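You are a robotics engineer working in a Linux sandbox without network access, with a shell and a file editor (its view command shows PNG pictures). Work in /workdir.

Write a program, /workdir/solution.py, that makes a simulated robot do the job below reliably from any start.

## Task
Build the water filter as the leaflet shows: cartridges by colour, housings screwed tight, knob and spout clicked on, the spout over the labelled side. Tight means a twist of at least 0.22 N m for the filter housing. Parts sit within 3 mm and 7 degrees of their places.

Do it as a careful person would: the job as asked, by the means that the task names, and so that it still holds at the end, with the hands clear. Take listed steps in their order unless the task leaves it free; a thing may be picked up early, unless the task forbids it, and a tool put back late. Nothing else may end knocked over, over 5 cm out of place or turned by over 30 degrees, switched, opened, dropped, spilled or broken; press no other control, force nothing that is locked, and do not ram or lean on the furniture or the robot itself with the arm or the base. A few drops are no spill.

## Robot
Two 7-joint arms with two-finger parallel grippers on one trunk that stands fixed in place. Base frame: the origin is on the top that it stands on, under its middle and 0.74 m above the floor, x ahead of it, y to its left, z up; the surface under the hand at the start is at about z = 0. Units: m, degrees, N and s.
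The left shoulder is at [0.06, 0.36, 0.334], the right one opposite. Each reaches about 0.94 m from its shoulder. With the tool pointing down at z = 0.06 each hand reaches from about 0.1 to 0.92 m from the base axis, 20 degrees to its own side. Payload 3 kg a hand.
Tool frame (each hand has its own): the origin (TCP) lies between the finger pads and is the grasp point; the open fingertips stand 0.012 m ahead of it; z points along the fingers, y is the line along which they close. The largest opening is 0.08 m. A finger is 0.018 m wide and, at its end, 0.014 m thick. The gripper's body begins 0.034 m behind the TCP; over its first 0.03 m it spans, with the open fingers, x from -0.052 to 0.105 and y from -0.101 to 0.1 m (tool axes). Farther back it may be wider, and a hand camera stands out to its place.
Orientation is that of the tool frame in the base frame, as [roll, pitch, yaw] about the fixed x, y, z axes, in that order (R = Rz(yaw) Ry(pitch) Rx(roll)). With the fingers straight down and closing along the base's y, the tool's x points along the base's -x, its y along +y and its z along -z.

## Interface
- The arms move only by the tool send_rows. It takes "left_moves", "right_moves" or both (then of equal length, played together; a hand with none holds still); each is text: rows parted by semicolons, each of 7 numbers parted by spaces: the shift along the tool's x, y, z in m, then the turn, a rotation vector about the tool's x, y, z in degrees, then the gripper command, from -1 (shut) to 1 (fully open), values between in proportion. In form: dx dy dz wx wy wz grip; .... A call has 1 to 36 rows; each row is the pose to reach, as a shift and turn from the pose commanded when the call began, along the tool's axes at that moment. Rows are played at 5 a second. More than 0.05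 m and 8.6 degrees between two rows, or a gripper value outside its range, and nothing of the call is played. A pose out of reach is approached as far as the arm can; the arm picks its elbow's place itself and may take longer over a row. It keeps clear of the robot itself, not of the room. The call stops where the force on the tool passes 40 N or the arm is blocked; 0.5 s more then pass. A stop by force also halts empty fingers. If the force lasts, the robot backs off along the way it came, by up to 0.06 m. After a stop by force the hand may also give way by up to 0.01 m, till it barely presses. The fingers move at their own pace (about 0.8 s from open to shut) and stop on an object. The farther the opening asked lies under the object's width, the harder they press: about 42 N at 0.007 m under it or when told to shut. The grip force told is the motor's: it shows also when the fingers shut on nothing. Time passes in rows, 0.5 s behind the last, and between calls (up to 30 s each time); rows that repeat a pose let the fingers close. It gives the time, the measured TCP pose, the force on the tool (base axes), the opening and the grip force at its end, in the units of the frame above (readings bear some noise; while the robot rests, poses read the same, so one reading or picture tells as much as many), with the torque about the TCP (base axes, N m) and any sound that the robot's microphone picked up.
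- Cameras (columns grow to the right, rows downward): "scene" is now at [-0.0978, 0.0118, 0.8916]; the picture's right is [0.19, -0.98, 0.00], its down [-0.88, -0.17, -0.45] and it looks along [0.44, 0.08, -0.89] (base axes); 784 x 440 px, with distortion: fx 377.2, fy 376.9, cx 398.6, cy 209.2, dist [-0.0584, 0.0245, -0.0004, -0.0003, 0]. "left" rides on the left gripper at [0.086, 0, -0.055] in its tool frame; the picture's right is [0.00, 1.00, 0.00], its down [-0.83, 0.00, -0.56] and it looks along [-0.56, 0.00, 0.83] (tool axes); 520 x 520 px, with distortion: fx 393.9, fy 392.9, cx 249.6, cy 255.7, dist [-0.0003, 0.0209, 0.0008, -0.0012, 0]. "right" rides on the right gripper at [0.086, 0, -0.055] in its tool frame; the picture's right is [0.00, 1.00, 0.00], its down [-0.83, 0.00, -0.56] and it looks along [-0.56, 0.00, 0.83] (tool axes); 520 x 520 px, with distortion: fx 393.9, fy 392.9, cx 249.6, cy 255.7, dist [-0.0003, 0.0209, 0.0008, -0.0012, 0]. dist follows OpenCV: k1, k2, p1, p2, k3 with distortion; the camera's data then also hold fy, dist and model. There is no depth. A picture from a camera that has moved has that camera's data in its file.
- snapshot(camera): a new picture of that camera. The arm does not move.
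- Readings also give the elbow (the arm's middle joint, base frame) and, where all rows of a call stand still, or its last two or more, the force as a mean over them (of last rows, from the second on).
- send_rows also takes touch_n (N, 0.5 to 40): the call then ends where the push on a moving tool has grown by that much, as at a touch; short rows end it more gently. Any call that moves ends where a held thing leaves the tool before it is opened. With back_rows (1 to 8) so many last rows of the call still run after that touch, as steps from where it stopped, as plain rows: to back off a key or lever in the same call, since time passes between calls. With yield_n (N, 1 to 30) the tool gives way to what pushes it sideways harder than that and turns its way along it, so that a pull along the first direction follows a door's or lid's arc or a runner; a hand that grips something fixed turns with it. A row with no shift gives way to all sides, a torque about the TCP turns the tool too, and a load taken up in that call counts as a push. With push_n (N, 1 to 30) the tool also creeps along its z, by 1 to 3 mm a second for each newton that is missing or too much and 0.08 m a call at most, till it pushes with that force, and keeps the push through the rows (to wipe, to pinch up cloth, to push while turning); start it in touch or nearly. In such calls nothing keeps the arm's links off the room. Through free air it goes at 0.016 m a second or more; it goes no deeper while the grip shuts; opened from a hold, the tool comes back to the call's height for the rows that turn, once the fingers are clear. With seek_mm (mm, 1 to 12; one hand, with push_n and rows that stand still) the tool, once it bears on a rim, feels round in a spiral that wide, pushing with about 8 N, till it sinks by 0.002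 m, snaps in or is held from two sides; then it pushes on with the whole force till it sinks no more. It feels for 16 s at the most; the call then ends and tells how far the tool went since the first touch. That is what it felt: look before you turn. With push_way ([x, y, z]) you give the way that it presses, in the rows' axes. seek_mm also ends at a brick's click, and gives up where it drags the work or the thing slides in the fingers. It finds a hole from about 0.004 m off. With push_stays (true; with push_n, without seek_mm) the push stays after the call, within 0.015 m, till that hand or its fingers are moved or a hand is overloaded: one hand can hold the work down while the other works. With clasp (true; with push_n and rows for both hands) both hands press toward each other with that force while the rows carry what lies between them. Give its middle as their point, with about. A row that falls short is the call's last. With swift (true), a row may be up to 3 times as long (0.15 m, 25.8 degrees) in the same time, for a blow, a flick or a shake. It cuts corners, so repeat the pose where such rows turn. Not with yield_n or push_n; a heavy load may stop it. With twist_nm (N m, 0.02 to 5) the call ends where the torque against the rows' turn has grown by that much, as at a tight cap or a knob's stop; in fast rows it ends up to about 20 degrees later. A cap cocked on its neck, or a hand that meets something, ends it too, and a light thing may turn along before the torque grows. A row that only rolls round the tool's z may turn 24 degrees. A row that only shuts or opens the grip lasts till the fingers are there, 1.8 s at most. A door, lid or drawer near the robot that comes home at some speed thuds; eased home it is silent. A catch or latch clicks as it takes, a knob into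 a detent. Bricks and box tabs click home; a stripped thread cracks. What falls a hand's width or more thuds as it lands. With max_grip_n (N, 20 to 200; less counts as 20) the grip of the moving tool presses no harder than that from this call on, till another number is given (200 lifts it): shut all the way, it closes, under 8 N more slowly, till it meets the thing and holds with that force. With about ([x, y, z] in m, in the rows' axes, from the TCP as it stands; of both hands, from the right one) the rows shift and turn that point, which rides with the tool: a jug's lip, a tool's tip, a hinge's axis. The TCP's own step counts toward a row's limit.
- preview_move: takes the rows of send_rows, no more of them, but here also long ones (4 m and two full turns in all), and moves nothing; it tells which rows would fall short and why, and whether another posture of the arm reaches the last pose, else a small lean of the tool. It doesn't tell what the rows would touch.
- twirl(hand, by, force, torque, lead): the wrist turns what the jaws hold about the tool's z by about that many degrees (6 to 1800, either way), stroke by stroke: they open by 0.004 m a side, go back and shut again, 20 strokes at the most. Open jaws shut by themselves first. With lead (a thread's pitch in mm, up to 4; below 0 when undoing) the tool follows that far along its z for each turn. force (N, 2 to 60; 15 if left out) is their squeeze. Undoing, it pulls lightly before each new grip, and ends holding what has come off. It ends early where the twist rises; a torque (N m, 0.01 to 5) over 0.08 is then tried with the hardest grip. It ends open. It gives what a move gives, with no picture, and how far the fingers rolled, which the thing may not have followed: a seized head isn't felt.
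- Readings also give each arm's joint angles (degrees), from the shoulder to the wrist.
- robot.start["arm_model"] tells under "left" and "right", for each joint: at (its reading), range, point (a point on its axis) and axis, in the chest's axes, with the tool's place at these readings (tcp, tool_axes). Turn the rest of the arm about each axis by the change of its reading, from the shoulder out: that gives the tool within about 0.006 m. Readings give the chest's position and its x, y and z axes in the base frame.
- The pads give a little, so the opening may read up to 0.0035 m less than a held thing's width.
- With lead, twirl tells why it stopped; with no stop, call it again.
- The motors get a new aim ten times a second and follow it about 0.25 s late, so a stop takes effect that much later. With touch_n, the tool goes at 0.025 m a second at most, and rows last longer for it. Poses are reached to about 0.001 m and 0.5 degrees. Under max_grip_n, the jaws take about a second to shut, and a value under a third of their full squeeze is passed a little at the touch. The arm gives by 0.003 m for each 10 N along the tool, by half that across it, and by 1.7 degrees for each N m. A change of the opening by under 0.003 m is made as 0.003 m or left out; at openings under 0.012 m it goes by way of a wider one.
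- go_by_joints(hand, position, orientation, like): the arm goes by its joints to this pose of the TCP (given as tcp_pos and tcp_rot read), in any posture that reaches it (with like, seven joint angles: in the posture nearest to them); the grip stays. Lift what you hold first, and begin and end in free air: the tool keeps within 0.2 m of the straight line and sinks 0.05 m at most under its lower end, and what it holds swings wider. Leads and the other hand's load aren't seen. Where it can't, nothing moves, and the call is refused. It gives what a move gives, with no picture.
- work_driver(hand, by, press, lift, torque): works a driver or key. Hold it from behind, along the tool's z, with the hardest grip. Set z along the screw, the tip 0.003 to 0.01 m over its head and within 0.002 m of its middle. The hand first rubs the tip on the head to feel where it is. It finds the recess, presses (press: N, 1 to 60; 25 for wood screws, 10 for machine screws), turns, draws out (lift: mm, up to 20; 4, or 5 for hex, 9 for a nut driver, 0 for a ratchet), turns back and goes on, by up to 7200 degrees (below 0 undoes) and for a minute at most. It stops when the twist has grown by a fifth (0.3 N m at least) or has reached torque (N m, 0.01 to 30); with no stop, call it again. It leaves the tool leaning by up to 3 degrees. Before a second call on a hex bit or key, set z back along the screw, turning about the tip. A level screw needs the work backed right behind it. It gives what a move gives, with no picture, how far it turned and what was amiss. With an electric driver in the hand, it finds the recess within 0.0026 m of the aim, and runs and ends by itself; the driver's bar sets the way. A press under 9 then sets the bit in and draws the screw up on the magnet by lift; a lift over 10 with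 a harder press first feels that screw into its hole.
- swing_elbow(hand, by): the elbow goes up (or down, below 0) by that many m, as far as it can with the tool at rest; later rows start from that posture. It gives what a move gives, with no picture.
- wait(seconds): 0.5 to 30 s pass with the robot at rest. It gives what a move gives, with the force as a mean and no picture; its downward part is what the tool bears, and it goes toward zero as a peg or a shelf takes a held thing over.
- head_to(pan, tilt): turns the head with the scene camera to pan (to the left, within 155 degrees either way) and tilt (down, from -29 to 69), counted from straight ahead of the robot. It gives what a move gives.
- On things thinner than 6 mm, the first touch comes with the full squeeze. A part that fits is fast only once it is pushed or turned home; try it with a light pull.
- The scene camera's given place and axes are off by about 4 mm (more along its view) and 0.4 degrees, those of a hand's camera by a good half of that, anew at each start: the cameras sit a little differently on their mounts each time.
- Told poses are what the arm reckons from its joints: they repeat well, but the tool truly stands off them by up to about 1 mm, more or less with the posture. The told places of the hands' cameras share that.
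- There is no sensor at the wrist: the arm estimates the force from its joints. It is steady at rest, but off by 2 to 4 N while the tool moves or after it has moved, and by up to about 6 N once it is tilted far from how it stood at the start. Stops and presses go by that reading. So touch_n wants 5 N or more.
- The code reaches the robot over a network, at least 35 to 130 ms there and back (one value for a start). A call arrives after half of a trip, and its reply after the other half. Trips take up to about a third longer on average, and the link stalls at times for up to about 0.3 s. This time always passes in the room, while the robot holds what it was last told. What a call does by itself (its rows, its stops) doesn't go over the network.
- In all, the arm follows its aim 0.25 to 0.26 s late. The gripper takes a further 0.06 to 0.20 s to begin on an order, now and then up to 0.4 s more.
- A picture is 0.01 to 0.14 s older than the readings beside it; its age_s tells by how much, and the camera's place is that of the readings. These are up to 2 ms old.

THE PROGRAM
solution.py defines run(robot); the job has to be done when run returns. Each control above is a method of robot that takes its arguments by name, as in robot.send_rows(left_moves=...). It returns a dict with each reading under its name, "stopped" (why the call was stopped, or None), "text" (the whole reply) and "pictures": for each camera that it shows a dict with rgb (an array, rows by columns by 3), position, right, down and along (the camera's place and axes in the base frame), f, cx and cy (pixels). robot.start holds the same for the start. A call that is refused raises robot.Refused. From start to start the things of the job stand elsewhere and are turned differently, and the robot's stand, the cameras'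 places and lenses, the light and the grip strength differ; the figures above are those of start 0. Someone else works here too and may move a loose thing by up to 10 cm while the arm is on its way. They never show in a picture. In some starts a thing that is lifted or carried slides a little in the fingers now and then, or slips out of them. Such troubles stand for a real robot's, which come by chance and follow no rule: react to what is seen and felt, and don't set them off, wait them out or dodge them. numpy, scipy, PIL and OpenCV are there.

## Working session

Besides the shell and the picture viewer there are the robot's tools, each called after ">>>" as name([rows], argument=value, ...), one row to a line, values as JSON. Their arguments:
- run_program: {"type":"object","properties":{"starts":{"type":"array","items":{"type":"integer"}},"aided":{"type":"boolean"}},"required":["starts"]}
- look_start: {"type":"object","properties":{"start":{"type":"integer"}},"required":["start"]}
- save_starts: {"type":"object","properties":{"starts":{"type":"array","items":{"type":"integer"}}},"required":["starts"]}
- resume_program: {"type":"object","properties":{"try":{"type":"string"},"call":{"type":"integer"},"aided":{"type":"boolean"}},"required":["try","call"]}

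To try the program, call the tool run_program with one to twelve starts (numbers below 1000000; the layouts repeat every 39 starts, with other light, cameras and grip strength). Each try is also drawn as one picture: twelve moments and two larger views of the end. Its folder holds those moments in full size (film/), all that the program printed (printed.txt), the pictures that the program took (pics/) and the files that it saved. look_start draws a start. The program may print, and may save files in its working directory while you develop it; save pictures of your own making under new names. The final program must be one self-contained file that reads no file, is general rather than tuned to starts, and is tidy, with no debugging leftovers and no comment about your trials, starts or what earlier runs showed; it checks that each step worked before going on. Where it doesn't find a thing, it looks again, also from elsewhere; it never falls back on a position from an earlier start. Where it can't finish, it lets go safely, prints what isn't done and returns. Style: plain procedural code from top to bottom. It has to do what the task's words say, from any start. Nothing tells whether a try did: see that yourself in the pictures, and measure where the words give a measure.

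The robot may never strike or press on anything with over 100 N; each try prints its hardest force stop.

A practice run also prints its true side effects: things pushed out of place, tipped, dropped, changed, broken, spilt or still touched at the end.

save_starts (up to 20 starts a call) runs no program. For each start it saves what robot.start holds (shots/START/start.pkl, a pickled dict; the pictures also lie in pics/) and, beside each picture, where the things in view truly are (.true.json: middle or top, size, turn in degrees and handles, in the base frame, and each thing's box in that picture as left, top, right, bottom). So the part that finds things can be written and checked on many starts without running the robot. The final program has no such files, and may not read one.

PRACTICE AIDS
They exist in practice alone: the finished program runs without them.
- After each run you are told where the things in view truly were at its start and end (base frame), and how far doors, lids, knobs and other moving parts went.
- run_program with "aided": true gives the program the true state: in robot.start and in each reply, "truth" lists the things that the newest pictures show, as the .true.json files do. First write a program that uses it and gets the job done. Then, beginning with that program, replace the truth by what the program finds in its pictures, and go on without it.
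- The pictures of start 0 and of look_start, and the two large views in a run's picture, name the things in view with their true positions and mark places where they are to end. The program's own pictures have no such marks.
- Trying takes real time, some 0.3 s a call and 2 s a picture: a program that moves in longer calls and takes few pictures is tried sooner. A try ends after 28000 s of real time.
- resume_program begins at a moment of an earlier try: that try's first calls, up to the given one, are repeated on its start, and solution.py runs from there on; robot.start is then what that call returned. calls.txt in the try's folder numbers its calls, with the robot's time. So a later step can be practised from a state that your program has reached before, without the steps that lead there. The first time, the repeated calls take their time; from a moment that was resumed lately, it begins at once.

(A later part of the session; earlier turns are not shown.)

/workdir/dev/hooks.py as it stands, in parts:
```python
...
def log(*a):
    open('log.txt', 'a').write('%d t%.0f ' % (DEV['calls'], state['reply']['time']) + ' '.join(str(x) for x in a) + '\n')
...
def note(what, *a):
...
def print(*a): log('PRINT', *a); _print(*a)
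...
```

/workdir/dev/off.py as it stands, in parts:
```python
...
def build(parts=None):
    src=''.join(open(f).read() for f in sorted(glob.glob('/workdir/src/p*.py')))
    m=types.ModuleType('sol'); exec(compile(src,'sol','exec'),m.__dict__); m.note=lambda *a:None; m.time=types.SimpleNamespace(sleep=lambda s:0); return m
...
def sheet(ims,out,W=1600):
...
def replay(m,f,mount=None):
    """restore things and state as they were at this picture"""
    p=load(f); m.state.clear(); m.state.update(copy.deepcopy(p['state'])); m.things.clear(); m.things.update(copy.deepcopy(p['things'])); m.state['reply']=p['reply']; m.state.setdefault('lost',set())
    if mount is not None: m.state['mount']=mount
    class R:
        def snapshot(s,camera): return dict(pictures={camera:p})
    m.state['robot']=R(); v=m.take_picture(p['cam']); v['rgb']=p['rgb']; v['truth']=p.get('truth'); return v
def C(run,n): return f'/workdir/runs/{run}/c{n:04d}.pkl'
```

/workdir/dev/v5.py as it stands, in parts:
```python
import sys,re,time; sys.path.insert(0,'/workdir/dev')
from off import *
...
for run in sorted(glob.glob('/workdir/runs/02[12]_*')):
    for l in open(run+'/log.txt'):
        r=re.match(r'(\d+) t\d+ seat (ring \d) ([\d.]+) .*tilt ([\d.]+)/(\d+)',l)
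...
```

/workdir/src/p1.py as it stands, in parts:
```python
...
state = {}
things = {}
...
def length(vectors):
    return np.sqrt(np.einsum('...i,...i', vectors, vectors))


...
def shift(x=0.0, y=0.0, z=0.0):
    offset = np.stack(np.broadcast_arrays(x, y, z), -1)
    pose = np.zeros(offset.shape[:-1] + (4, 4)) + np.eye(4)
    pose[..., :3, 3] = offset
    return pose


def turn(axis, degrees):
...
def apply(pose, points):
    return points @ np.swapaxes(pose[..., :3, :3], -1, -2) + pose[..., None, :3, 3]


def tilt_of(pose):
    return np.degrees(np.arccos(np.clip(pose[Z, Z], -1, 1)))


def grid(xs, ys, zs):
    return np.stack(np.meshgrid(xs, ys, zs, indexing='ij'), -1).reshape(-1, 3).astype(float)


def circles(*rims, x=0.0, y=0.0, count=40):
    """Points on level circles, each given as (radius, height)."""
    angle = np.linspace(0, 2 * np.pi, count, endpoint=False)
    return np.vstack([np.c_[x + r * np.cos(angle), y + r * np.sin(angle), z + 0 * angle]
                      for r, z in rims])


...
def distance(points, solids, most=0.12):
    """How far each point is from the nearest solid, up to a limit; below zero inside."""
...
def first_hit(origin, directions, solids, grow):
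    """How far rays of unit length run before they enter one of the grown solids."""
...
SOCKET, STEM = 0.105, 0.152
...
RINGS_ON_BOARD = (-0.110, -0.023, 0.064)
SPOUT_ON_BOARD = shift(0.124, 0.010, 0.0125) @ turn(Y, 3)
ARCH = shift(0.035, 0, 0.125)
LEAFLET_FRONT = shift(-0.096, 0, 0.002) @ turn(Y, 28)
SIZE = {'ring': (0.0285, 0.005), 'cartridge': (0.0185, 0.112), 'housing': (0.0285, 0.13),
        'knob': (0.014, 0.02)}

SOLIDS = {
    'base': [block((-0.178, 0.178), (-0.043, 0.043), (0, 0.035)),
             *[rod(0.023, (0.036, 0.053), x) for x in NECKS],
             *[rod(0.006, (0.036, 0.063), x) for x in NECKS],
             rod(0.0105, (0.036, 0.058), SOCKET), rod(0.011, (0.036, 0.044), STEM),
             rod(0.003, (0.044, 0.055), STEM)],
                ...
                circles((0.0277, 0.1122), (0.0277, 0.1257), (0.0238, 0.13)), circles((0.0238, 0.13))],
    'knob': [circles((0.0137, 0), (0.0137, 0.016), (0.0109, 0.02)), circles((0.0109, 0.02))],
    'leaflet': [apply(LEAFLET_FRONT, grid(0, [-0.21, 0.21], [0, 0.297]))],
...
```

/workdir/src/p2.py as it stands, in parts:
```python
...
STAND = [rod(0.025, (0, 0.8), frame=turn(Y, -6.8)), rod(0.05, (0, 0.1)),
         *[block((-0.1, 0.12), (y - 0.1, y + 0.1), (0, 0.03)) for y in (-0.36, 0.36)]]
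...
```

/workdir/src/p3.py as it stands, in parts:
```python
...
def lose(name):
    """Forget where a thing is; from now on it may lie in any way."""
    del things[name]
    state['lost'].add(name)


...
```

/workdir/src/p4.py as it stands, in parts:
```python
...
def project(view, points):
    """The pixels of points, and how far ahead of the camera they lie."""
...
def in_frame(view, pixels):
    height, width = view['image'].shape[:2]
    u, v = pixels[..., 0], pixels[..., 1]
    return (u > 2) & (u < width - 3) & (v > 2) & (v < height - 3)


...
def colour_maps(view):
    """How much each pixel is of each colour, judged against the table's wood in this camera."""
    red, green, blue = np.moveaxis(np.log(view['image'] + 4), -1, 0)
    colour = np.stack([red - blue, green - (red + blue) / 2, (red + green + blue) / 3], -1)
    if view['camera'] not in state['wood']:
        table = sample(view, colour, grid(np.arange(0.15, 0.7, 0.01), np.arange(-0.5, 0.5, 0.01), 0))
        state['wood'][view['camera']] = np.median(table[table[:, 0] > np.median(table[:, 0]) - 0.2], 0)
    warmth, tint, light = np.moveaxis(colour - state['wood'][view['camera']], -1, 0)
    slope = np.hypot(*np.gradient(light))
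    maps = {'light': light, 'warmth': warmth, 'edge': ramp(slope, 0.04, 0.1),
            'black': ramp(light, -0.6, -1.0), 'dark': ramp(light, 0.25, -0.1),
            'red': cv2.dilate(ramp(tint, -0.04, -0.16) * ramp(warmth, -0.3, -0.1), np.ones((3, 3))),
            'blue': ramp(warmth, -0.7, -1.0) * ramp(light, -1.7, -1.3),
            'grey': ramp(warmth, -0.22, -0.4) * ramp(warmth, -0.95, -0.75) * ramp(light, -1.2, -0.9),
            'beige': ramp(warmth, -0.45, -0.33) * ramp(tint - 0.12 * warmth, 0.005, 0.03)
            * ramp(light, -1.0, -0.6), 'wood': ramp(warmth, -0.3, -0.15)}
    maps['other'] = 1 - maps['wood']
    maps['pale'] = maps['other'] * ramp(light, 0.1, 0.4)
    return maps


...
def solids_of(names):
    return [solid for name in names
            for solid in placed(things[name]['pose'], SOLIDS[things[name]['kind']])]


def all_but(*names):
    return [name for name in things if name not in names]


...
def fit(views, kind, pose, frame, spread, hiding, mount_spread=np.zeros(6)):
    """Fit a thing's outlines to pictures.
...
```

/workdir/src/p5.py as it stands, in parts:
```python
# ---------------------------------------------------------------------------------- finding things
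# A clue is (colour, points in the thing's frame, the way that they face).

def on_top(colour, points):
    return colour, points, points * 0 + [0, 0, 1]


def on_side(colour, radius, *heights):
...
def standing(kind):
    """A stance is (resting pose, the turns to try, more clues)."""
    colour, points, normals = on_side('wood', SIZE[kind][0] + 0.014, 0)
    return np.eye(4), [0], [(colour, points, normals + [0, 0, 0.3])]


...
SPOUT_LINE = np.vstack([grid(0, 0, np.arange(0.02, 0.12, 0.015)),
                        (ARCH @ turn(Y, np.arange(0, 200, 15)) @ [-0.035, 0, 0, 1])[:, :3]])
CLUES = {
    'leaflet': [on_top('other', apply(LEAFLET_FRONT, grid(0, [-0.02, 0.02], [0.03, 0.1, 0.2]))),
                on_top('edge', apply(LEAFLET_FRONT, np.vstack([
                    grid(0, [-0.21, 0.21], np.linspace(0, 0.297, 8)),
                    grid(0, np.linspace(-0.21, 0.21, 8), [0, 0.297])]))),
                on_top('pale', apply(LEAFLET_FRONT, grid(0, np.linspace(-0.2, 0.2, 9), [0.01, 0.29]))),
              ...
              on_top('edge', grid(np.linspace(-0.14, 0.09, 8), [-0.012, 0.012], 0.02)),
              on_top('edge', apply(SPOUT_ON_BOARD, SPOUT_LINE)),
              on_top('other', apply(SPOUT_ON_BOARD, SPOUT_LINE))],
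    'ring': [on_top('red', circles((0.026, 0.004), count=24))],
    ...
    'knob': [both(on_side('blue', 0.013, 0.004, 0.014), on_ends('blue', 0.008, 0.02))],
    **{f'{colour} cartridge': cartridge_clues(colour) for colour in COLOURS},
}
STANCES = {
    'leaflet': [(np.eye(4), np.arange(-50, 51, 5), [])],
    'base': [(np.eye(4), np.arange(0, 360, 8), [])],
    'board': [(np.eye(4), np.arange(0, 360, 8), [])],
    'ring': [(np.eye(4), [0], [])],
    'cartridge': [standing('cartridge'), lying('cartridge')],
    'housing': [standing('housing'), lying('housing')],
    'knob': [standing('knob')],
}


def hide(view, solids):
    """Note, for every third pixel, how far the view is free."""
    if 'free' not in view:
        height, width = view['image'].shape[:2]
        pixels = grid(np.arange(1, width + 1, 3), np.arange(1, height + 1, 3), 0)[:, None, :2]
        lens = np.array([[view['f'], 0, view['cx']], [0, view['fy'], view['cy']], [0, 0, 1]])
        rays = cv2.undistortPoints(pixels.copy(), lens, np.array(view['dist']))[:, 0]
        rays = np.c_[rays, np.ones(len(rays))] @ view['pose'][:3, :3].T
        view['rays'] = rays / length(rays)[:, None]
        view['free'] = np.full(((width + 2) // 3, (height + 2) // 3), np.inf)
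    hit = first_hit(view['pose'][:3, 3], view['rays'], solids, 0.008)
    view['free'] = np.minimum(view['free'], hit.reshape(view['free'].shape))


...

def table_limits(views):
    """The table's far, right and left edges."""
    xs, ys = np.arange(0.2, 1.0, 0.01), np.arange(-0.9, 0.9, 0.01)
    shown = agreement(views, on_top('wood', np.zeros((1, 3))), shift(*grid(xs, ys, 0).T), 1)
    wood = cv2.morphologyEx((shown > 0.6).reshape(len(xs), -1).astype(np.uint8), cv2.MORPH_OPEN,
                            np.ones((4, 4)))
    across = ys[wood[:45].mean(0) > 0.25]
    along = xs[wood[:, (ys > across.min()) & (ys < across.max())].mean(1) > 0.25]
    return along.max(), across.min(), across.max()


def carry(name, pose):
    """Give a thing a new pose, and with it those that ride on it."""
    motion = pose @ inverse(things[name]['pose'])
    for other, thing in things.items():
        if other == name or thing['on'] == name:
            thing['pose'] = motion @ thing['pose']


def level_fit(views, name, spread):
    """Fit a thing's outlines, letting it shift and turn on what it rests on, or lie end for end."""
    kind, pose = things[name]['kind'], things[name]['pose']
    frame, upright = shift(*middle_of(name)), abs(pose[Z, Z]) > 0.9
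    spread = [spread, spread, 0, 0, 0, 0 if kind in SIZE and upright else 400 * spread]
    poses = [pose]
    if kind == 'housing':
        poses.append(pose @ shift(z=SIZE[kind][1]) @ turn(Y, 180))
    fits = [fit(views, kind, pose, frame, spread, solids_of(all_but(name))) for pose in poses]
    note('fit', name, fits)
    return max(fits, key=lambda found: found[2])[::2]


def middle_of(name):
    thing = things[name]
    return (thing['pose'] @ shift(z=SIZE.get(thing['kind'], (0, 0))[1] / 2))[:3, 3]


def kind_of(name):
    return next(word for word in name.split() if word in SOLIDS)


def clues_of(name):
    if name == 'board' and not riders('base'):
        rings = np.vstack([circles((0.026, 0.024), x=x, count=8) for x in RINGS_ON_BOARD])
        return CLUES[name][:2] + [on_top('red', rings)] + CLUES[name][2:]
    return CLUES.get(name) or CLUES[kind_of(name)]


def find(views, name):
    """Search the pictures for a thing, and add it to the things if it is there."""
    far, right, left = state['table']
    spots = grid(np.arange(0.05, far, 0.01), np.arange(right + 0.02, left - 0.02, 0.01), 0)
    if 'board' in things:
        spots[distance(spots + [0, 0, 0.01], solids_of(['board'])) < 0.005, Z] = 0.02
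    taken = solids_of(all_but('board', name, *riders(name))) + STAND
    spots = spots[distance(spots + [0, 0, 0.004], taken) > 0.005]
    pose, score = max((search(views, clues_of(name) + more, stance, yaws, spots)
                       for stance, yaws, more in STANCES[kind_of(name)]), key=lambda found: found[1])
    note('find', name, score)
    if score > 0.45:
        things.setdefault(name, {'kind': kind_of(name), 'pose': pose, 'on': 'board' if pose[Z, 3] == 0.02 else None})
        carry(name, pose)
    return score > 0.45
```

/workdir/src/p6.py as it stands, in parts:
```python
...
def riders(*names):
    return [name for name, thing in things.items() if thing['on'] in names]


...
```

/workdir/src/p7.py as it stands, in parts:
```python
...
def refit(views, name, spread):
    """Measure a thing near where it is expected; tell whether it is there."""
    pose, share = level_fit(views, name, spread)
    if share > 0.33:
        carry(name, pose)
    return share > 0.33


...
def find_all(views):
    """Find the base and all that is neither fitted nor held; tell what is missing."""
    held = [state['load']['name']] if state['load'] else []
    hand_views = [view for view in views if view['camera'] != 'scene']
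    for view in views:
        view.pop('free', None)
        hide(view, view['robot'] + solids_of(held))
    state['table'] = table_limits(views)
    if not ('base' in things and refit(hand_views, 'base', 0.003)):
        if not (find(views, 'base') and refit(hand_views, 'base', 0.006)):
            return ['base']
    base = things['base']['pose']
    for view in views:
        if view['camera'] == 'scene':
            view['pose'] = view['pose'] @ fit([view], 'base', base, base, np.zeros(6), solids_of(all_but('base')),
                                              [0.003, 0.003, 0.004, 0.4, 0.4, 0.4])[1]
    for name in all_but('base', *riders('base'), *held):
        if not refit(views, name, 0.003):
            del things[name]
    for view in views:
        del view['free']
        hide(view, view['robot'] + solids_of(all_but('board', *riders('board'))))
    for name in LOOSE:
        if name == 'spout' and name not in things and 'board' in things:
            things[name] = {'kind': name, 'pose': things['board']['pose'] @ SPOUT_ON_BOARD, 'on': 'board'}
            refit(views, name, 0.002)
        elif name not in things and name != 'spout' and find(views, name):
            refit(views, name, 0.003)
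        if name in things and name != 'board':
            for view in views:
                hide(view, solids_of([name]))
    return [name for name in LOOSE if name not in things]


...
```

View /tmp/s.png

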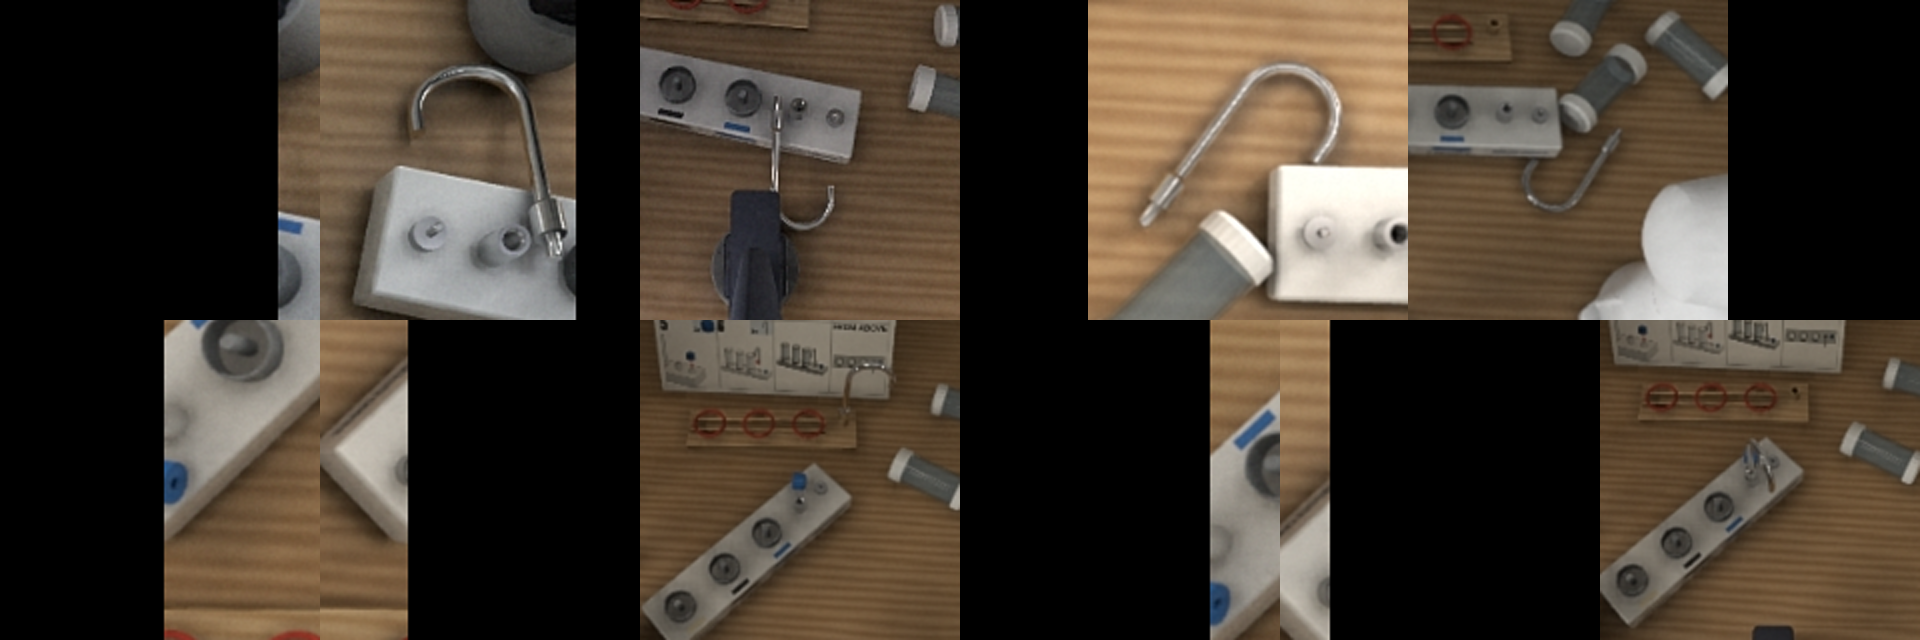

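```bash
cd /workdir && python3 - <<'EOF'
def sub(f,a,b,n=1):
    s=open(f).read(); assert s.count(a)>=1,(f,a); open(f,'w').write(s.replace(a,b) if n==0 else s.replace(a,b,n))
def cut(f,a,b,new):
    s=open(f).read(); i=s.index(a); j=s.index(b,i) if b else len(s); open(f,'w').write(s[:i]+new+s[j:])
# ---- parts
sub('src/p1.py',"SPOUT_ON_BOARD = shift(0.124, 0.010, 0.0125) @ turn(Y, 3)\n",
"HOLDERS = {'board': shift(0.124, 0.010, 0.0125), 'base': shift(SOCKET, 0, 0.0425)}\nSPOUT_LEAN = 3\n")
sub('src/p1.py',"""    'knob': [circles((0.0137, 0), (0.0137, 0.016), (0.0109, 0.02)), circles((0.0109, 0.02))],""",
"""    'knob': [circles((0.0137, 0), (0.0137, 0.016), (0.0109, 0.02)), circles((0.0109, 0.02)),
             circles((0.0137, 0)), circles((0.0033, 0))],""")
sub('src/p1.py',"""        'knob': (0.014, 0.02)}
""","""        'knob': (0.014, 0.02)}
MIDDLE = {'spout': 0.08, **{kind: height / 2 for kind, (_, height) in SIZE.items()}}
""")
sub('src/p4.py',"""    maps['pale'] =""","""    maps['thin'] = cv2.morphologyEx(maps['other'], cv2.MORPH_TOPHAT, np.ones((17, 17)))
    maps['pale'] =""")
f='src/p5.py'
sub(f,"# A clue is (colour, points in the thing's frame, the way that they face).\n","""# A clue is (colour, points in the thing's frame, the way that they face).

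def all_round(colour, points):
    return colour, points, points * 0

""")
sub(f,"""              on_top('edge', apply(SPOUT_ON_BOARD, SPOUT_LINE)),
              on_top('other', apply(SPOUT_ON_BOARD, SPOUT_LINE))],""","""              *[on_top(colour, apply(HOLDERS['board'] @ turn(Y, SPOUT_LEAN), SPOUT_LINE))
                for colour in ('edge', 'other')]],""")
sub(f,"""    **{f'{colour} cartridge'""","""    'spout': [all_round('thin', SPOUT_LINE[4:5]), all_round('thin', SPOUT_LINE[:7]),
              all_round('thin', SPOUT_LINE[7:]), all_round('other', SPOUT_LINE)],
    **{f'{colour} cartridge'""")
cut(f,"def hide(","def table_limits",'''def hide(view, solids, grow=0.008, before=0.04):
    """Note, for every third pixel, how far the view is free: up to a little before these solids."""
    if 'free' not in view:
        height, width = view['image'].shape[:2]
        pixels = grid(np.arange(1, width + 1, 3), np.arange(1, height + 1, 3), 0)[:, None, :2]
        lens = np.array([[view['f'], 0, view['cx']], [0, view['fy'], view['cy']], [0, 0, 1]])
        rays = cv2.undistortPoints(pixels.copy(), lens, np.array(view['dist']))[:, 0]
        rays = np.c_[rays, np.ones(len(rays))] @ view['pose'][:3, :3].T
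        view['rays'] = rays / length(rays)[:, None]
        view['free'] = np.full(((width + 2) // 3, (height + 2) // 3), np.inf)
    hit = first_hit(view['pose'][:3, 3], view['rays'], solids, grow) - before
    view['free'] = np.minimum(view['free'], hit.reshape(view['free'].shape))


def agreement(views, clue, poses, blur):
    """For each pose, how much of a clue's colour the pictures show at its points."""
    colour, points, normals = clue
    places, facing = apply(poses, points), normals @ np.swapaxes(poses[:, :3, :3], 1, 2)
    total, weight = 0.002 * len(points), 0.02 * len(points)
    for view in views:
        pixels = project(view, places)
        inside = in_frame(view, pixels)
        u, v = np.moveaxis(np.rint(pixels * inside[..., None]).astype(int), -1, 0)
        rays = view['pose'][:3, 3] - places
        far = length(rays)
        seen = inside * (view['free'][u // 3, v // 3] > far)
        seen = seen * ((facing * rays).sum(-1) / far - 0.15 + (length(normals) == 0)).clip(0)
        total += (seen * cv2.GaussianBlur(view['maps'][colour], (0, 0), blur)[v, u]).sum(1)
        weight += seen.sum(1)
    return total / weight


def search(views, clues, stance, turns, spots):
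    """The pose that fits the clues best, and how well, from 0 to 1.

    The stance is tried at the spots with the given turns, each a yaw, a tilt and a roll.
    """
    def poses(guesses):
        yaw, tilt, roll = guesses[:, 3:].T
        return shift(*guesses[:, :3].T) @ turn(Z, yaw) @ turn(Y, tilt) @ turn(Z, roll) @ stance

    random, varies = state['random'], np.ptp(turns, axis=0) > 0
    score = agreement(views, clues[0], shift(*spots.T) @ stance, 3)
    spots = spots[np.argsort(-score)[:min(2500, (score > 0.4 * score.max()).sum())]]
    guesses = np.c_[np.repeat(spots, len(turns), 0), np.tile(turns, (len(spots), 1))]
    guesses = random.permutation(guesses)[:120000]
    scatter = np.r_[0.005, 0.005, 0.005 * varies[1], varies * [3, 5, 10]]
    for blur, spread in ((3, 1.0), *[(2, 0.6)] * (1 + 4 * varies[1]), (1.2, 0.3), (1, 0.15), (0.8, 0)):
        score = np.ones(len(guesses))
        for clue in clues[1:] + clues[:1]:
            score = score * (agreement(views, clue, poses(guesses), blur) + 0.02)
            best = np.argsort(-score)[:max(1500, len(score) // 2)]
            guesses, score = guesses[best], score[best]
        if spread:
            guesses = np.repeat(guesses[:75], 20, 0)
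            guesses += random.normal(0, spread, guesses.shape) * scatter
    return poses(guesses)[0], score[0] ** (1 / len(clues))


''')
cut(f,"def level_fit(",None,'''def middle_of(name):
    thing = things[name]
    return (thing['pose'] @ shift(z=MIDDLE.get(thing['kind'], 0)))[:3, 3]


def in_holder(name):
    return name == 'spout' and tilt_of(things[name]['pose']) < 10


def best_fit(views, name, spread):
    """Fit a thing's outlines in the ways that it can have moved; gives its pose and the share."""
    kind, pose = things[name]['kind'], things[name]['pose']
    hiding, lost = solids_of(all_but(name)), name in state['lost']
    if in_holder(name):
        return fit(views, kind, pose, shift(*pose[:3, 3]), [0.0003, 0.0003, 0, 0.5, 0.5, 6], hiding)[::2]
    frame, poses = shift(*middle_of(name)), [pose]
    if kind == 'housing' or (kind == 'knob' and lost):
        poses.append(pose @ shift(z=SIZE[kind][1]) @ turn(Y, 180))
    spin = 0 if kind in SIZE and abs(pose[Z, Z]) > 0.999 else 400 * spread
    fits = [fit(views, kind, pose, frame, [spread, spread, 0, 0, 0, spin], hiding) for pose in poses]
    note('fit', name, fits)
    if lost:
        askew = [fit(views, kind, pose, frame, [spread] * 3 + [1500 * spread] * 3, hiding) for pose in poses]
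        note('fit', name, askew)
        fits += [(pose, None, share - 0.06) for pose, _, share in askew]
    return max(fits, key=lambda found: found[2])[::2]


def kind_of(name):
    return next(word for word in name.split() if word in SOLIDS)


def clues_of(name):
    if name == 'board' and not riders('base'):
        rings = np.vstack([circles((0.026, 0.024), x=x, count=8) for x in RINGS_ON_BOARD])
        return CLUES[name][:2] + [on_top('red', rings)] + CLUES[name][2:]
    return CLUES.get(name) or CLUES[kind_of(name)]


def spots_on_table(heights):
    far, right, left = state['table']
    return grid(np.arange(0.05, far, 0.01), np.arange(right + 0.02, left - 0.02, 0.01), heights)


def level_places(views, name):
    """Where a thing may rest in its usual way, as (pose, what it rides on)."""
    if name == 'spout':
        yaws = np.arange(0, 360, 20) if name in state['lost'] else [0]
        holders = [holder for holder in HOLDERS if holder in things][:1 + (name in state['lost'])]
        return [(things[holder]['pose'] @ HOLDERS[holder] @ turn(Z, yaw) @ turn(Y, SPOUT_LEAN),
                 'board' if holder == 'board' else None) for holder in holders for yaw in yaws]
    spots = spots_on_table(0)
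    if 'board' in things:
        spots[distance(spots + [0, 0, 0.01], solids_of(['board'])) < 0.005, Z] = 0.02
    taken = solids_of(all_but('board', name, *riders(name))) + STAND
    spots = spots[distance(spots + [0, 0, 0.004], taken) > 0.005]
    pose, score = max((search(views, clues_of(name) + more, stance, grid(yaws, 0, 0), spots)
                       for stance, yaws, more in STANCES[kind_of(name)]), key=lambda found: found[1])
    note('find', name, score)
    return [(pose, 'board' if pose[Z, 3] == 0.02 else None)] if score > 0.45 else []


def askew_places(views, name):
    """Where a thing may lie after a fall, on or against others."""
    kind, places = kind_of(name), []
    views = [{key: view[key] for key in view if key != 'free'} for view in views]
    for view in views:
        hide(view, view['robot'] + solids_of(things), 0.003, 0)
    spots = spots_on_table(np.arange(0.005, 0.12, 0.012))
    alike = solids_of(other for other in things if things[other]['kind'] == kind)
    spots = spots[distance(spots, alike + STAND) > 0]
    turns = grid(np.arange(0, 360, 12), *ASKEW.get(kind, (np.arange(0, 91, 15), 0)))
    for _ in range(3):
        pose, score = search(views, clues_of(name), shift(z=-MIDDLE[kind]), turns, spots)
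        note('find', name, score)
        spots = spots[length(spots - (pose @ shift(z=MIDDLE[kind]))[:3, 3]) > 0.025]
        places += [(pose, None)] * bool(score > 0.4)
    return places


def find(views, name, spread):
    """Search the pictures for a thing, and add it to the things if it is there."""
    places, kind = level_places(views, name), kind_of(name)
    level, found = len(places), []
    if name in state['lost']:
        places += askew_places(views, name)
    for index, (pose, on) in enumerate(places):
        things[name] = {'kind': kind, 'pose': pose, 'on': on}
        fitted, share = best_fit(views, name, spread)
        del things[name]
        if share > 0.33:
            found.append((share + 0.06 * (index < level), fitted, on))
        elif name not in state['lost']:
            found.append((0, pose, on))
    if found:
        _, pose, on = max(found, key=lambda place: place[0])
        things[name] = {'kind': kind, 'pose': pose, 'on': on}
    return bool(found)
''')
sub(f,"""    'knob': [standing('knob')],
}
""","""    'knob': [standing('knob')],
}
ASKEW = {'ring': ([0, 12, 24, 36, 50], 0), 'spout': ([60, 75, 90, 105, 120], [-115, -90, -65, 65, 90, 115])}
""")
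f='src/p7.py'
sub(f,"level_fit(","best_fit(")
sub(f,"""    if not ('base' in things and refit(hand_views, 'base', 0.003)):
        if not (find(views, 'base') and refit(hand_views, 'base', 0.006)):
            return ['base']
""","""    if not ('base' in things and refit(hand_views, 'base', 0.003)):
        for pose, _ in level_places(views, 'base'):
            things.setdefault('base', {'kind': 'base', 'pose': pose, 'on': None})
            carry('base', pose)
        if not ('base' in things and refit(hand_views, 'base', 0.006)):
            return ['base']
""")
sub(f,"""        if not refit(views, name, 0.003):
            del things[name]
""","""        if not refit(views, name, 0.003):
            lose(name)
""")
cut(f,"        if name == 'spout' and name not in things","        if name in things and name != 'board'","""        if name not in things:
            find(views, name, 0.003)
""")
sub('src/p3.py','''    """Forget where a thing is; from now on it may lie in any way."""
    del things[name]
    state['lost'].add(name)
''','''    """Forget where a thing is; a part may from now on lie in any way."""
    if things.pop(name)['kind'] in MIDDLE:
        state['lost'].add(name)
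''')
EOF
cat > dev/w2.py <<'EOF'
import sys,re,time; sys.path.insert(0,'/workdir/dev')
from off import *
m=build(); ims=[]
pat=sys.argv[1]; only=sys.argv[2] if len(sys.argv)>2 else ''
for run in sorted(glob.glob('/workdir/runs/'+pat)):
    for l in open(run+'/printed.txt'):
        r=re.match(r'DROP (\d+) (.*?) (over)? \[.*?\] (.*)',l)
        if not r or not re.search(only,l): continue
        n=int(r[1]); name=r[2]; t=eval(r[4]); fs=[f'{run}/c{n+i:04d}.pkl' for i in range(3)]
        V=[replay(m,f) for f in fs]; m.state['lost']={name}; L=[]
        m.note=lambda w,*a: L.append((w,*(['%.2f'%f[2] for f in a[1]] if w=='fit' else ['%.2f'%a[1]]))) if a[0]==name else None
        old=m.LOOSE; m.LOOSE=[name]+[x for x in m.things if x!='base' and 0]; t0=time.time(); m.find_all(V); m.LOOSE=old
        if name in m.things:
            P=m.things[name]['pose']; c=m.middle_of(name) if name!='spout' else (P@m.shift(0.033,0,0.0825))[:3,3]
            print(run[-7:],name,r[3] or '','err',t and ((c-t[0])*1000).round(1),'tilt %.0f/%s'%(m.tilt_of(P),t and t[1]),'t%.0f'%(time.time()-t0),' '.join(x[0][:3]+':'+'/'.join(x[1:]) for x in L),flush=True)
        else: print(run[-7:],name,'NOT FOUND',t,L,flush=True)
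EOF
export OMP_NUM_THREADS=1; (timeout 570 python3 dev/w2.py '025_*' 'spout|knob|ring' > /tmp/a.txt 2>&1 &) ; timeout 570 python3 dev/w2.py '025_*' 'cartr|housing' > /tmp/b.txt 2>&1; sleep 3; cut -c1-250 /tmp/a.txt /tmp/b.txt
```

```text
_start0 knob  err [ 1.2  2.4 -3.4] tilt 175/0 t17 fin:0.94 fin:0.93 fin:0.93 fin:0.93 fit:0.69/0.65 fit:0.70/0.80 fit:0.15/0.11 fit:0.09/0.08 fit:0.12/0.15 fit:0.10/0.14 fit:0.13/0.29 fit:0.26/0.31
_start0 spout over err [0.3 1.8 0.2] tilt 3/3 t16 fin:0.72 fin:0.73 fin:0.74 fit:0.30 fit:0.29 fit:0.19 fit:0.27 fit:0.28 fit:0.33
_start1 spout  err [-0.3  2.2 -1.8] tilt 3/3 t18 fin:0.66 fin:0.62 fin:0.62 fit:0.25 fit:0.27 fit:0.23 fit:0.25 fit:0.23 fit:0.30
_start1 ring 1 over err [223.6 -10.2 -12.6] tilt 1/0 t11 fin:0.49 fin:1.00 fin:1.00 fin:0.96 fit:0.36 fit:0.45 fit:0.83 fit:0.86 fit:0.81 fit:0.84 fit:0.47 fit:0.46
start10 spout over err [-1.7 -8.6  5. ] tilt 96/92 t19 fin:1.01 fin:0.92 fin:1.01 fit:0.43 fit:0.48 fit:0.26 fit:0.26 fit:0.48 fit:0.50
start10 ring 1  err [-0.4 -3.1 -0.5] tilt 0/0 t15 fin:0.99 fin:0.99 fin:0.96 fin:0.98 fit:0.89 fit:0.90 fit:0.70 fit:0.87 fit:0.47 fit:0.47 fit:0.82 fit:0.85
start14 knob over err [-110.1  303.9   32.2] tilt 8/89 t15 fin:0.34 fin:0.93 fin:0.90 fin:0.93 fit:0.15/0.12 fit:0.00/0.12 fit:0.51/0.50 fit:0.52/0.57 fit:0.10/0.15 fit:0.09/0.18
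start14 spout over err [-2.4 -1.5  0.2] tilt 3/3 t17 fin:0.89 fin:0.87 fin:0.89 fit:0.22 fit:0.27 fit:0.20 fit:0.27 fit:0.21 fit:0.27
start14 ring 1 over err [ 269.3 -167.5   45.2] tilt 57/22 t13 fin:0.55 fin:0.92 fin:0.92 fin:0.92 fit:0.00 fit:0.00 fit:0.46 fit:0.50 fit:0.53 fit:0.53 fit:0.56 fit:0.59
_start2 knob  err [-0.7  0.9  0. ] tilt 180/0 t16 fin:0.92 fin:0.93 fin:0.94 fin:0.93 fit:0.60/0.64 fit:0.61/0.67 fit:0.31/0.32 fit:0.30/0.33 fit:0.57/0.58 fit:0.61/0.62 fit:0.26/0.30 fit:0.33/0.34
_start2 ring 1 over err [116.1 359.5 -26.5] tilt 0/21 t11 fin:0.92 fin:1.00 fin:0.99 fin:0.97 fit:0.79 fit:0.00 fit:0.82 fit:0.83 fit:0.82 fit:0.83 fit:0.54 fit:0.61
start24 knob  err [-0.3 -0.1 -2.3] tilt 177/0 t16 fin:0.93 fin:0.93 fin:0.91 fin:0.94 fit:0.71/0.70 fit:0.69/0.78 fit:0.15/0.12 fit:0.17/0.13 fit:0.40/0.50 fit:0.51/0.52 fit:0.17/0.15 fit:0.22/0.14
start24 spout  err [ 1.3 -3.  -1.6] tilt 3/3 t14 fin:0.94 fin:0.86 fin:0.83 fit:0.40 fit:0.44 fit:0.38 fit:0.42 fit:0.34 fit:0.32
start24 ring 1 over err [-0.3  0.5  1. ] tilt 9/0 t10 fin:0.56 fin:1.00 fin:0.98 fin:0.98 fit:0.28 fit:0.31 fit:0.86 fit:0.91 fit:0.83 fit:0.83 fit:0.90 fit:0.96
start26 knob  err [-2.6  0.4  0. ] tilt 180/0 t15 fin:0.93 fin:0.93 fin:0.93 fin:0.93 fit:0.67/0.77 fit:0.68/0.81 fit:0.21/0.18 fit:0.20/0.17 fit:0.20/0.20 fit:0.23/0.23 fit:0.18/0.17 fit:0.20/0.16
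start26 spout  err [-2.5  1.6 -1.9] tilt 3/3 t13 fin:0.83 fin:0.80 fin:0.84 fit:0.33 fit:0.31 fit:0.19 fit:0.19 fit:0.27 fit:0.33
start26 ring 1 over err [174.7  39.1 -13.5] tilt 0/0 t10 fin:0.52 fin:1.00 fin:0.98 fin:0.98 fit:0.42 fit:0.41 fit:0.89 fit:0.90 fit:0.76 fit:0.83 fit:0.75 fit:0.00
_start3 knob  err [-1.8 -2.2 -1.7] tilt 177/0 t18 fin:0.94 fin:0.96 fin:0.91 fin:0.90 fit:0.55/0.59 fit:0.58/0.66 fit:0.58/0.64 fit:0.60/0.66 fit:0.30/0.29 fit:0.19/0.19 fit:0.40/0.26 fit:0.28/0.16
_start3 ring 1 over err [258.8 -65.2 -23.5] tilt 1/24 t12 fin:0.49 fin:1.00 fin:1.00 fin:0.99 fit:0.52 fit:0.47 fit:0.82 fit:0.87 fit:0.87 fit:0.90 fit:0.72 fit:0.73
_start4 knob  err [-2.1 -0.7  0. ] tilt 0/0 t19 fin:0.87 fin:0.93 fin:0.93 fin:0.93 fit:0.70/0.68 fit:0.70/0.73 fit:0.40/0.41 fit:0.42/0.40 fit:0.37/0.40 fit:0.40/0.39 fit:0.38/0.39 fit:0.37/0.41
_start4 spout  err [ 0.7  3.6 -2.3] tilt 4/3 t19 fin:0.92 fin:0.96 fin:0.78 fit:0.23 fit:0.35 fit:0.24 fit:0.29 fit:0.28 fit:0.29
_start4 ring 1 over err [-0.4  0.3 -1.2] tilt 31/25 t11 fin:0.54 fin:1.00 fin:0.98 fin:0.96 fit:0.39 fit:0.37 fit:0.80 fit:0.88 fit:0.78 fit:0.79 fit:0.46 fit:0.60
_start5 knob  err [-3.8  2.1  0. ] tilt 180/0 t15 fin:0.91 fin:0.91 fin:0.90 fin:0.91 fit:0.67/0.73 fit:0.71/0.77 fit:0.10/0.06 fit:0.07/0.08 fit:0.36/0.45 fit:0.36/0.43 fit:0.21/0.17 fit:0.22/0.19
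_start5 spout  err [-1.   4.6 -1.4] tilt 2/3 t17 fin:0.71 fin:0.65 fin:0.63 fit:0.48 fit:0.45 fit:0.43 fit:0.45 fit:0.46 fit:0.46
_start5 ring 1 over err [177.4   7.4   7.8] tilt 5/25 t11 fin:0.52 fin:0.97 fin:0.97 fin:0.99 fit:0.40 fit:0.38 fit:0.57 fit:0.65 fit:0.46 fit:0.57 fit:0.95 fit:0.97
_start7 knob  err [-0.9  1.6 -1.9] tilt 176/0 t17 fin:0.94 fin:0.94 fin:0.92 fin:0.93 fit:0.70/0.70 fit:0.70/0.77 fit:0.21/0.15 fit:0.24/0.13 fit:0.46/0.49 fit:0.49/0.50 fit:0.14/0.13 fit:0.22/0.13
_start7 spout over err [27.6 19.  94.1] tilt 3/108 t18 fin:1.00 fin:0.98 fin:0.92 fit:0.32 fit:0.39 fit:0.17 fit:0.19 fit:0.16 fit:0.21
_start7 ring 1 over err [138.7 -84.3 -23.8] tilt 6/19 t13 fin:0.48 fin:0.99 fin:0.99 fin:0.99 fit:0.37 fit:0.41 fit:0.67 fit:0.84 fit:0.63 fit:0.72 fit:0.77 fit:0.78
_start8 spout  err [ 1.  -1.5 -1.6] tilt 3/3 t20 fin:0.89 fin:0.88 fin:0.89 fit:0.34 fit:0.36 fit:0.29 fit:0.31 fit:0.22 fit:0.35
_start8 ring 1 over err [261.3  69.  -22.3] tilt 3/23 t11 fin:0.59 fin:1.00 fin:0.94 fin:0.96 fit:0.38 fit:0.42 fit:0.82 fit:0.85 fit:0.49 fit:0.52 fit:0.77 fit:0.77
_start0 beige cartridge over err [ 1.2  1.2 -1.8] tilt 0/0 t31 fin:0.56 fin:0.91 fin:0.91 fin:0.90 fit:0.08 fit:0.07 fit:0.70 fit:0.72 fit:0.66 fit:0.72 fit:0.68 fit:0.72
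_start0 housing 1  err [0.4 0.3 0.5] tilt 90/90 t31 fin:0.86 fin:0.88 fin:0.83 fin:0.78 fit:0.82/0.65 fit:0.83/0.67 fit:0.28/0.28 fit:0.36/0.36 fit:0.19/0.24 fit:0.18/0.17 fit:0.13/0.14 fit:0.13/0.17
_start1 beige cartridge  err [-1.7  1.1  0. ] tilt 0/0 t32 fin:0.76 fin:0.77 fin:0.80 fin:0.76 fit:0.70 fit:0.71 fit:0.42 fit:0.46 fit:0.48 fit:0.70 fit:0.42 fit:0.45
_start1 housing 3  err [-0.5 -1.   0.5] tilt 90/90 t30 fin:0.88 fin:0.85 fin:0.84 fin:0.84 fit:0.77/0.52 fit:0.78/0.57 fit:0.00/0.00 fit:0.22/0.00 fit:0.04/0.06 fit:0.09/0.01 fit:0.13/0.12 fit:0.13/0.00
start10 beige cartridge  err [-1.  -1.1  0. ] tilt 0/0 t26 fin:0.88 fin:0.87 fin:0.87 fin:0.87 fit:0.73 fit:0.71 fit:0.72 fit:0.76 fit:0.71 fit:0.74 fit:0.70 fit:0.75
start10 housing 2  err [-1.9 -0.4  0.5] tilt 90/90 t28 fin:0.86 fin:0.86 fin:0.85 fin:0.85 fit:0.80/0.60 fit:0.84/0.66 fit:0.32/0.26 fit:0.28/0.28 fit:0.16/0.14 fit:0.25/0.20 fit:0.17/0.15 fit:0.22/0.20
start14 housing 2  err [ 0.2 -0.6  0.5] tilt 90/90 t29 fin:0.83 fin:0.78 fin:0.81 fin:0.77 fit:0.63/0.83 fit:0.66/0.85 fit:0.06/0.02 fit:0.08/0.11 fit:0.19/0.22 fit:0.21/0.20 fit:0.05/0.03 fit:0.05/0.07
_start2 beige cartridge  err [ 0.7  0.1 -3.6] tilt 90/90 t28 fin:0.91 fin:0.92 fin:0.92 fin:0.92 fit:0.73 fit:0.80 fit:0.69 fit:0.77 fit:0.71 fit:0.76 fit:0.75 fit:0.77
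_start2 housing 3  err [-0.  -0.7  0. ] tilt 0/0 t31 fin:0.77 fin:0.81 fin:0.80 fin:0.80 fit:0.67/0.57 fit:0.70/0.62 fit:0.13/0.18 fit:0.24/0.21 fit:0.15/0.16 fit:0.18/0.20 fit:0.15/0.17 fit:0.25/0.24
start24 beige cartridge  err [0.4 0.3 0. ] tilt 0/0 t30 fin:0.81 fin:0.83 fin:0.82 fin:0.82 fit:0.64 fit:0.66 fit:0.62 fit:0.69 fit:0.64 fit:0.66 fit:0.60 fit:0.65
start24 housing 3  err [-0.4 -0.8  0. ] tilt 0/0 t30 fin:0.74 fin:0.88 fin:0.81 fin:0.81 fit:0.67/0.50 fit:0.68/0.64 fit:0.16/0.19 fit:0.25/0.28 fit:0.15/0.17 fit:0.22/0.23 fit:0.37/0.39 fit:0.41/0.36
start26 beige cartridge over err [-1.1  2.  -2. ] tilt 1/0 t31 fin:0.58 fin:0.89 fin:0.89 fin:0.89 fit:0.22 fit:0.20 fit:0.52 fit:0.63 fit:0.51 fit:0.64 fit:0.49 fit:0.61
start26 housing 1  err [-3.4  1.5  0.5] tilt 90/90 t31 fin:0.85 fin:0.87 fin:0.83 fin:0.77 fit:0.77/0.58 fit:0.79/0.61 fit:0.28/0.29 fit:0.39/0.38 fit:0.23/0.27 fit:0.00/0.20 fit:0.20/0.16 fit:0.20/0.17
_start3 beige cartridge  err [-4.2 -1.4 -1.8] tilt 2/0 t31 fin:0.87 fin:0.86 fin:0.86 fin:0.86 fit:0.56 fit:0.64 fit:0.60 fit:0.65 fit:0.61 fit:0.64 fit:0.58 fit:0.65
_start3 housing 1  err [-1.5 -0.7  0.5] tilt 90/90 t31 fin:0.91 fin:0.84 fin:0.84 fin:0.84 fit:0.63/0.82 fit:0.68/0.85 fit:0.20/0.18 fit:0.23/0.30 fit:0.18/0.11 fit:0.27/0.30 fit:0.25/0.09 fit:0.33/0.33
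_start4 housing 3  err [-1.6  0.3  0.5] tilt 90/90 t29 fin:0.87 fin:0.85 fin:0.85 fin:0.84 fit:0.86/0.57 fit:0.87/0.69 fit:0.14/0.16 fit:0.16/0.17 fit:0.14/0.24 fit:0.19/0.22 fit:0.17/0.14 fit:0.20/0.19
_start5 black cartridge  err [-2.3  0.5  0. ] tilt 0/0 t14 fin:0.87 fin:0.89 fin:0.89 fin:0.81 fit:0.61 fit:0.65 fit:0.51 fit:0.64 fit:0.51 fit:0.64 fit:0.36 fit:0.39
_start7 beige cartridge  err [-1.4  1.2  0. ] tilt 0/0 t32 fin:0.87 fin:0.86 fin:0.76 fin:0.75 fit:0.57 fit:0.59 fit:0.58 fit:0.59 fit:0.26 fit:0.36 fit:0.32 fit:0.46
_start7 housing 2  err [-1.9  0.2  0.5] tilt 90/90 t30 fin:0.81 fin:0.82 fin:0.81 fin:0.85 fit:0.64/0.86 fit:0.67/0.85 fit:0.23/0.20 fit:0.24/0.26 fit:0.21/0.22 fit:0.40/0.26 fit:0.45/0.42 fit:0.49/0.59
```

```bash
cd /workdir && python3 - <<'EOF'
import sys,re; sys.path.insert(0,'dev')
from off import *
m=build(); ims=[]
for run in sorted(glob.glob('runs/025_*'))[:7]:
    ns=[int(l.split()[0]) for l in open(run+'/log.txt') if ' fit knob' in l][2:4]
    for n in ns:
        v=replay(m,f'{run}/c{n:04d}.pkl'); c=m.middle_of('knob'); u=m.project(v,c[None])[0].astype(int); r=int(0.024*394/np.linalg.norm(c-v['pose'][:3,3]))
        x=v['rgb'][max(u[1]-r,0):u[1]+r,max(u[0]-r,0):u[0]+r,::-1]
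        if x.size: ims.append(cv2.resize(x,(260,260),interpolation=cv2.INTER_CUBIC))
v=replay(m,C('025_start14',50)); ims.append(cv2.resize(v['rgb'][:,:,::-1][:,:60][int(m.project(v,np.array([[.358,.035,.051]]))[0,1])-30:][:60],(260,260),interpolation=cv2.INTER_CUBIC))
sheet(ims,'/tmp/s.png',1820)
EOF
```

```text
(no output)
```

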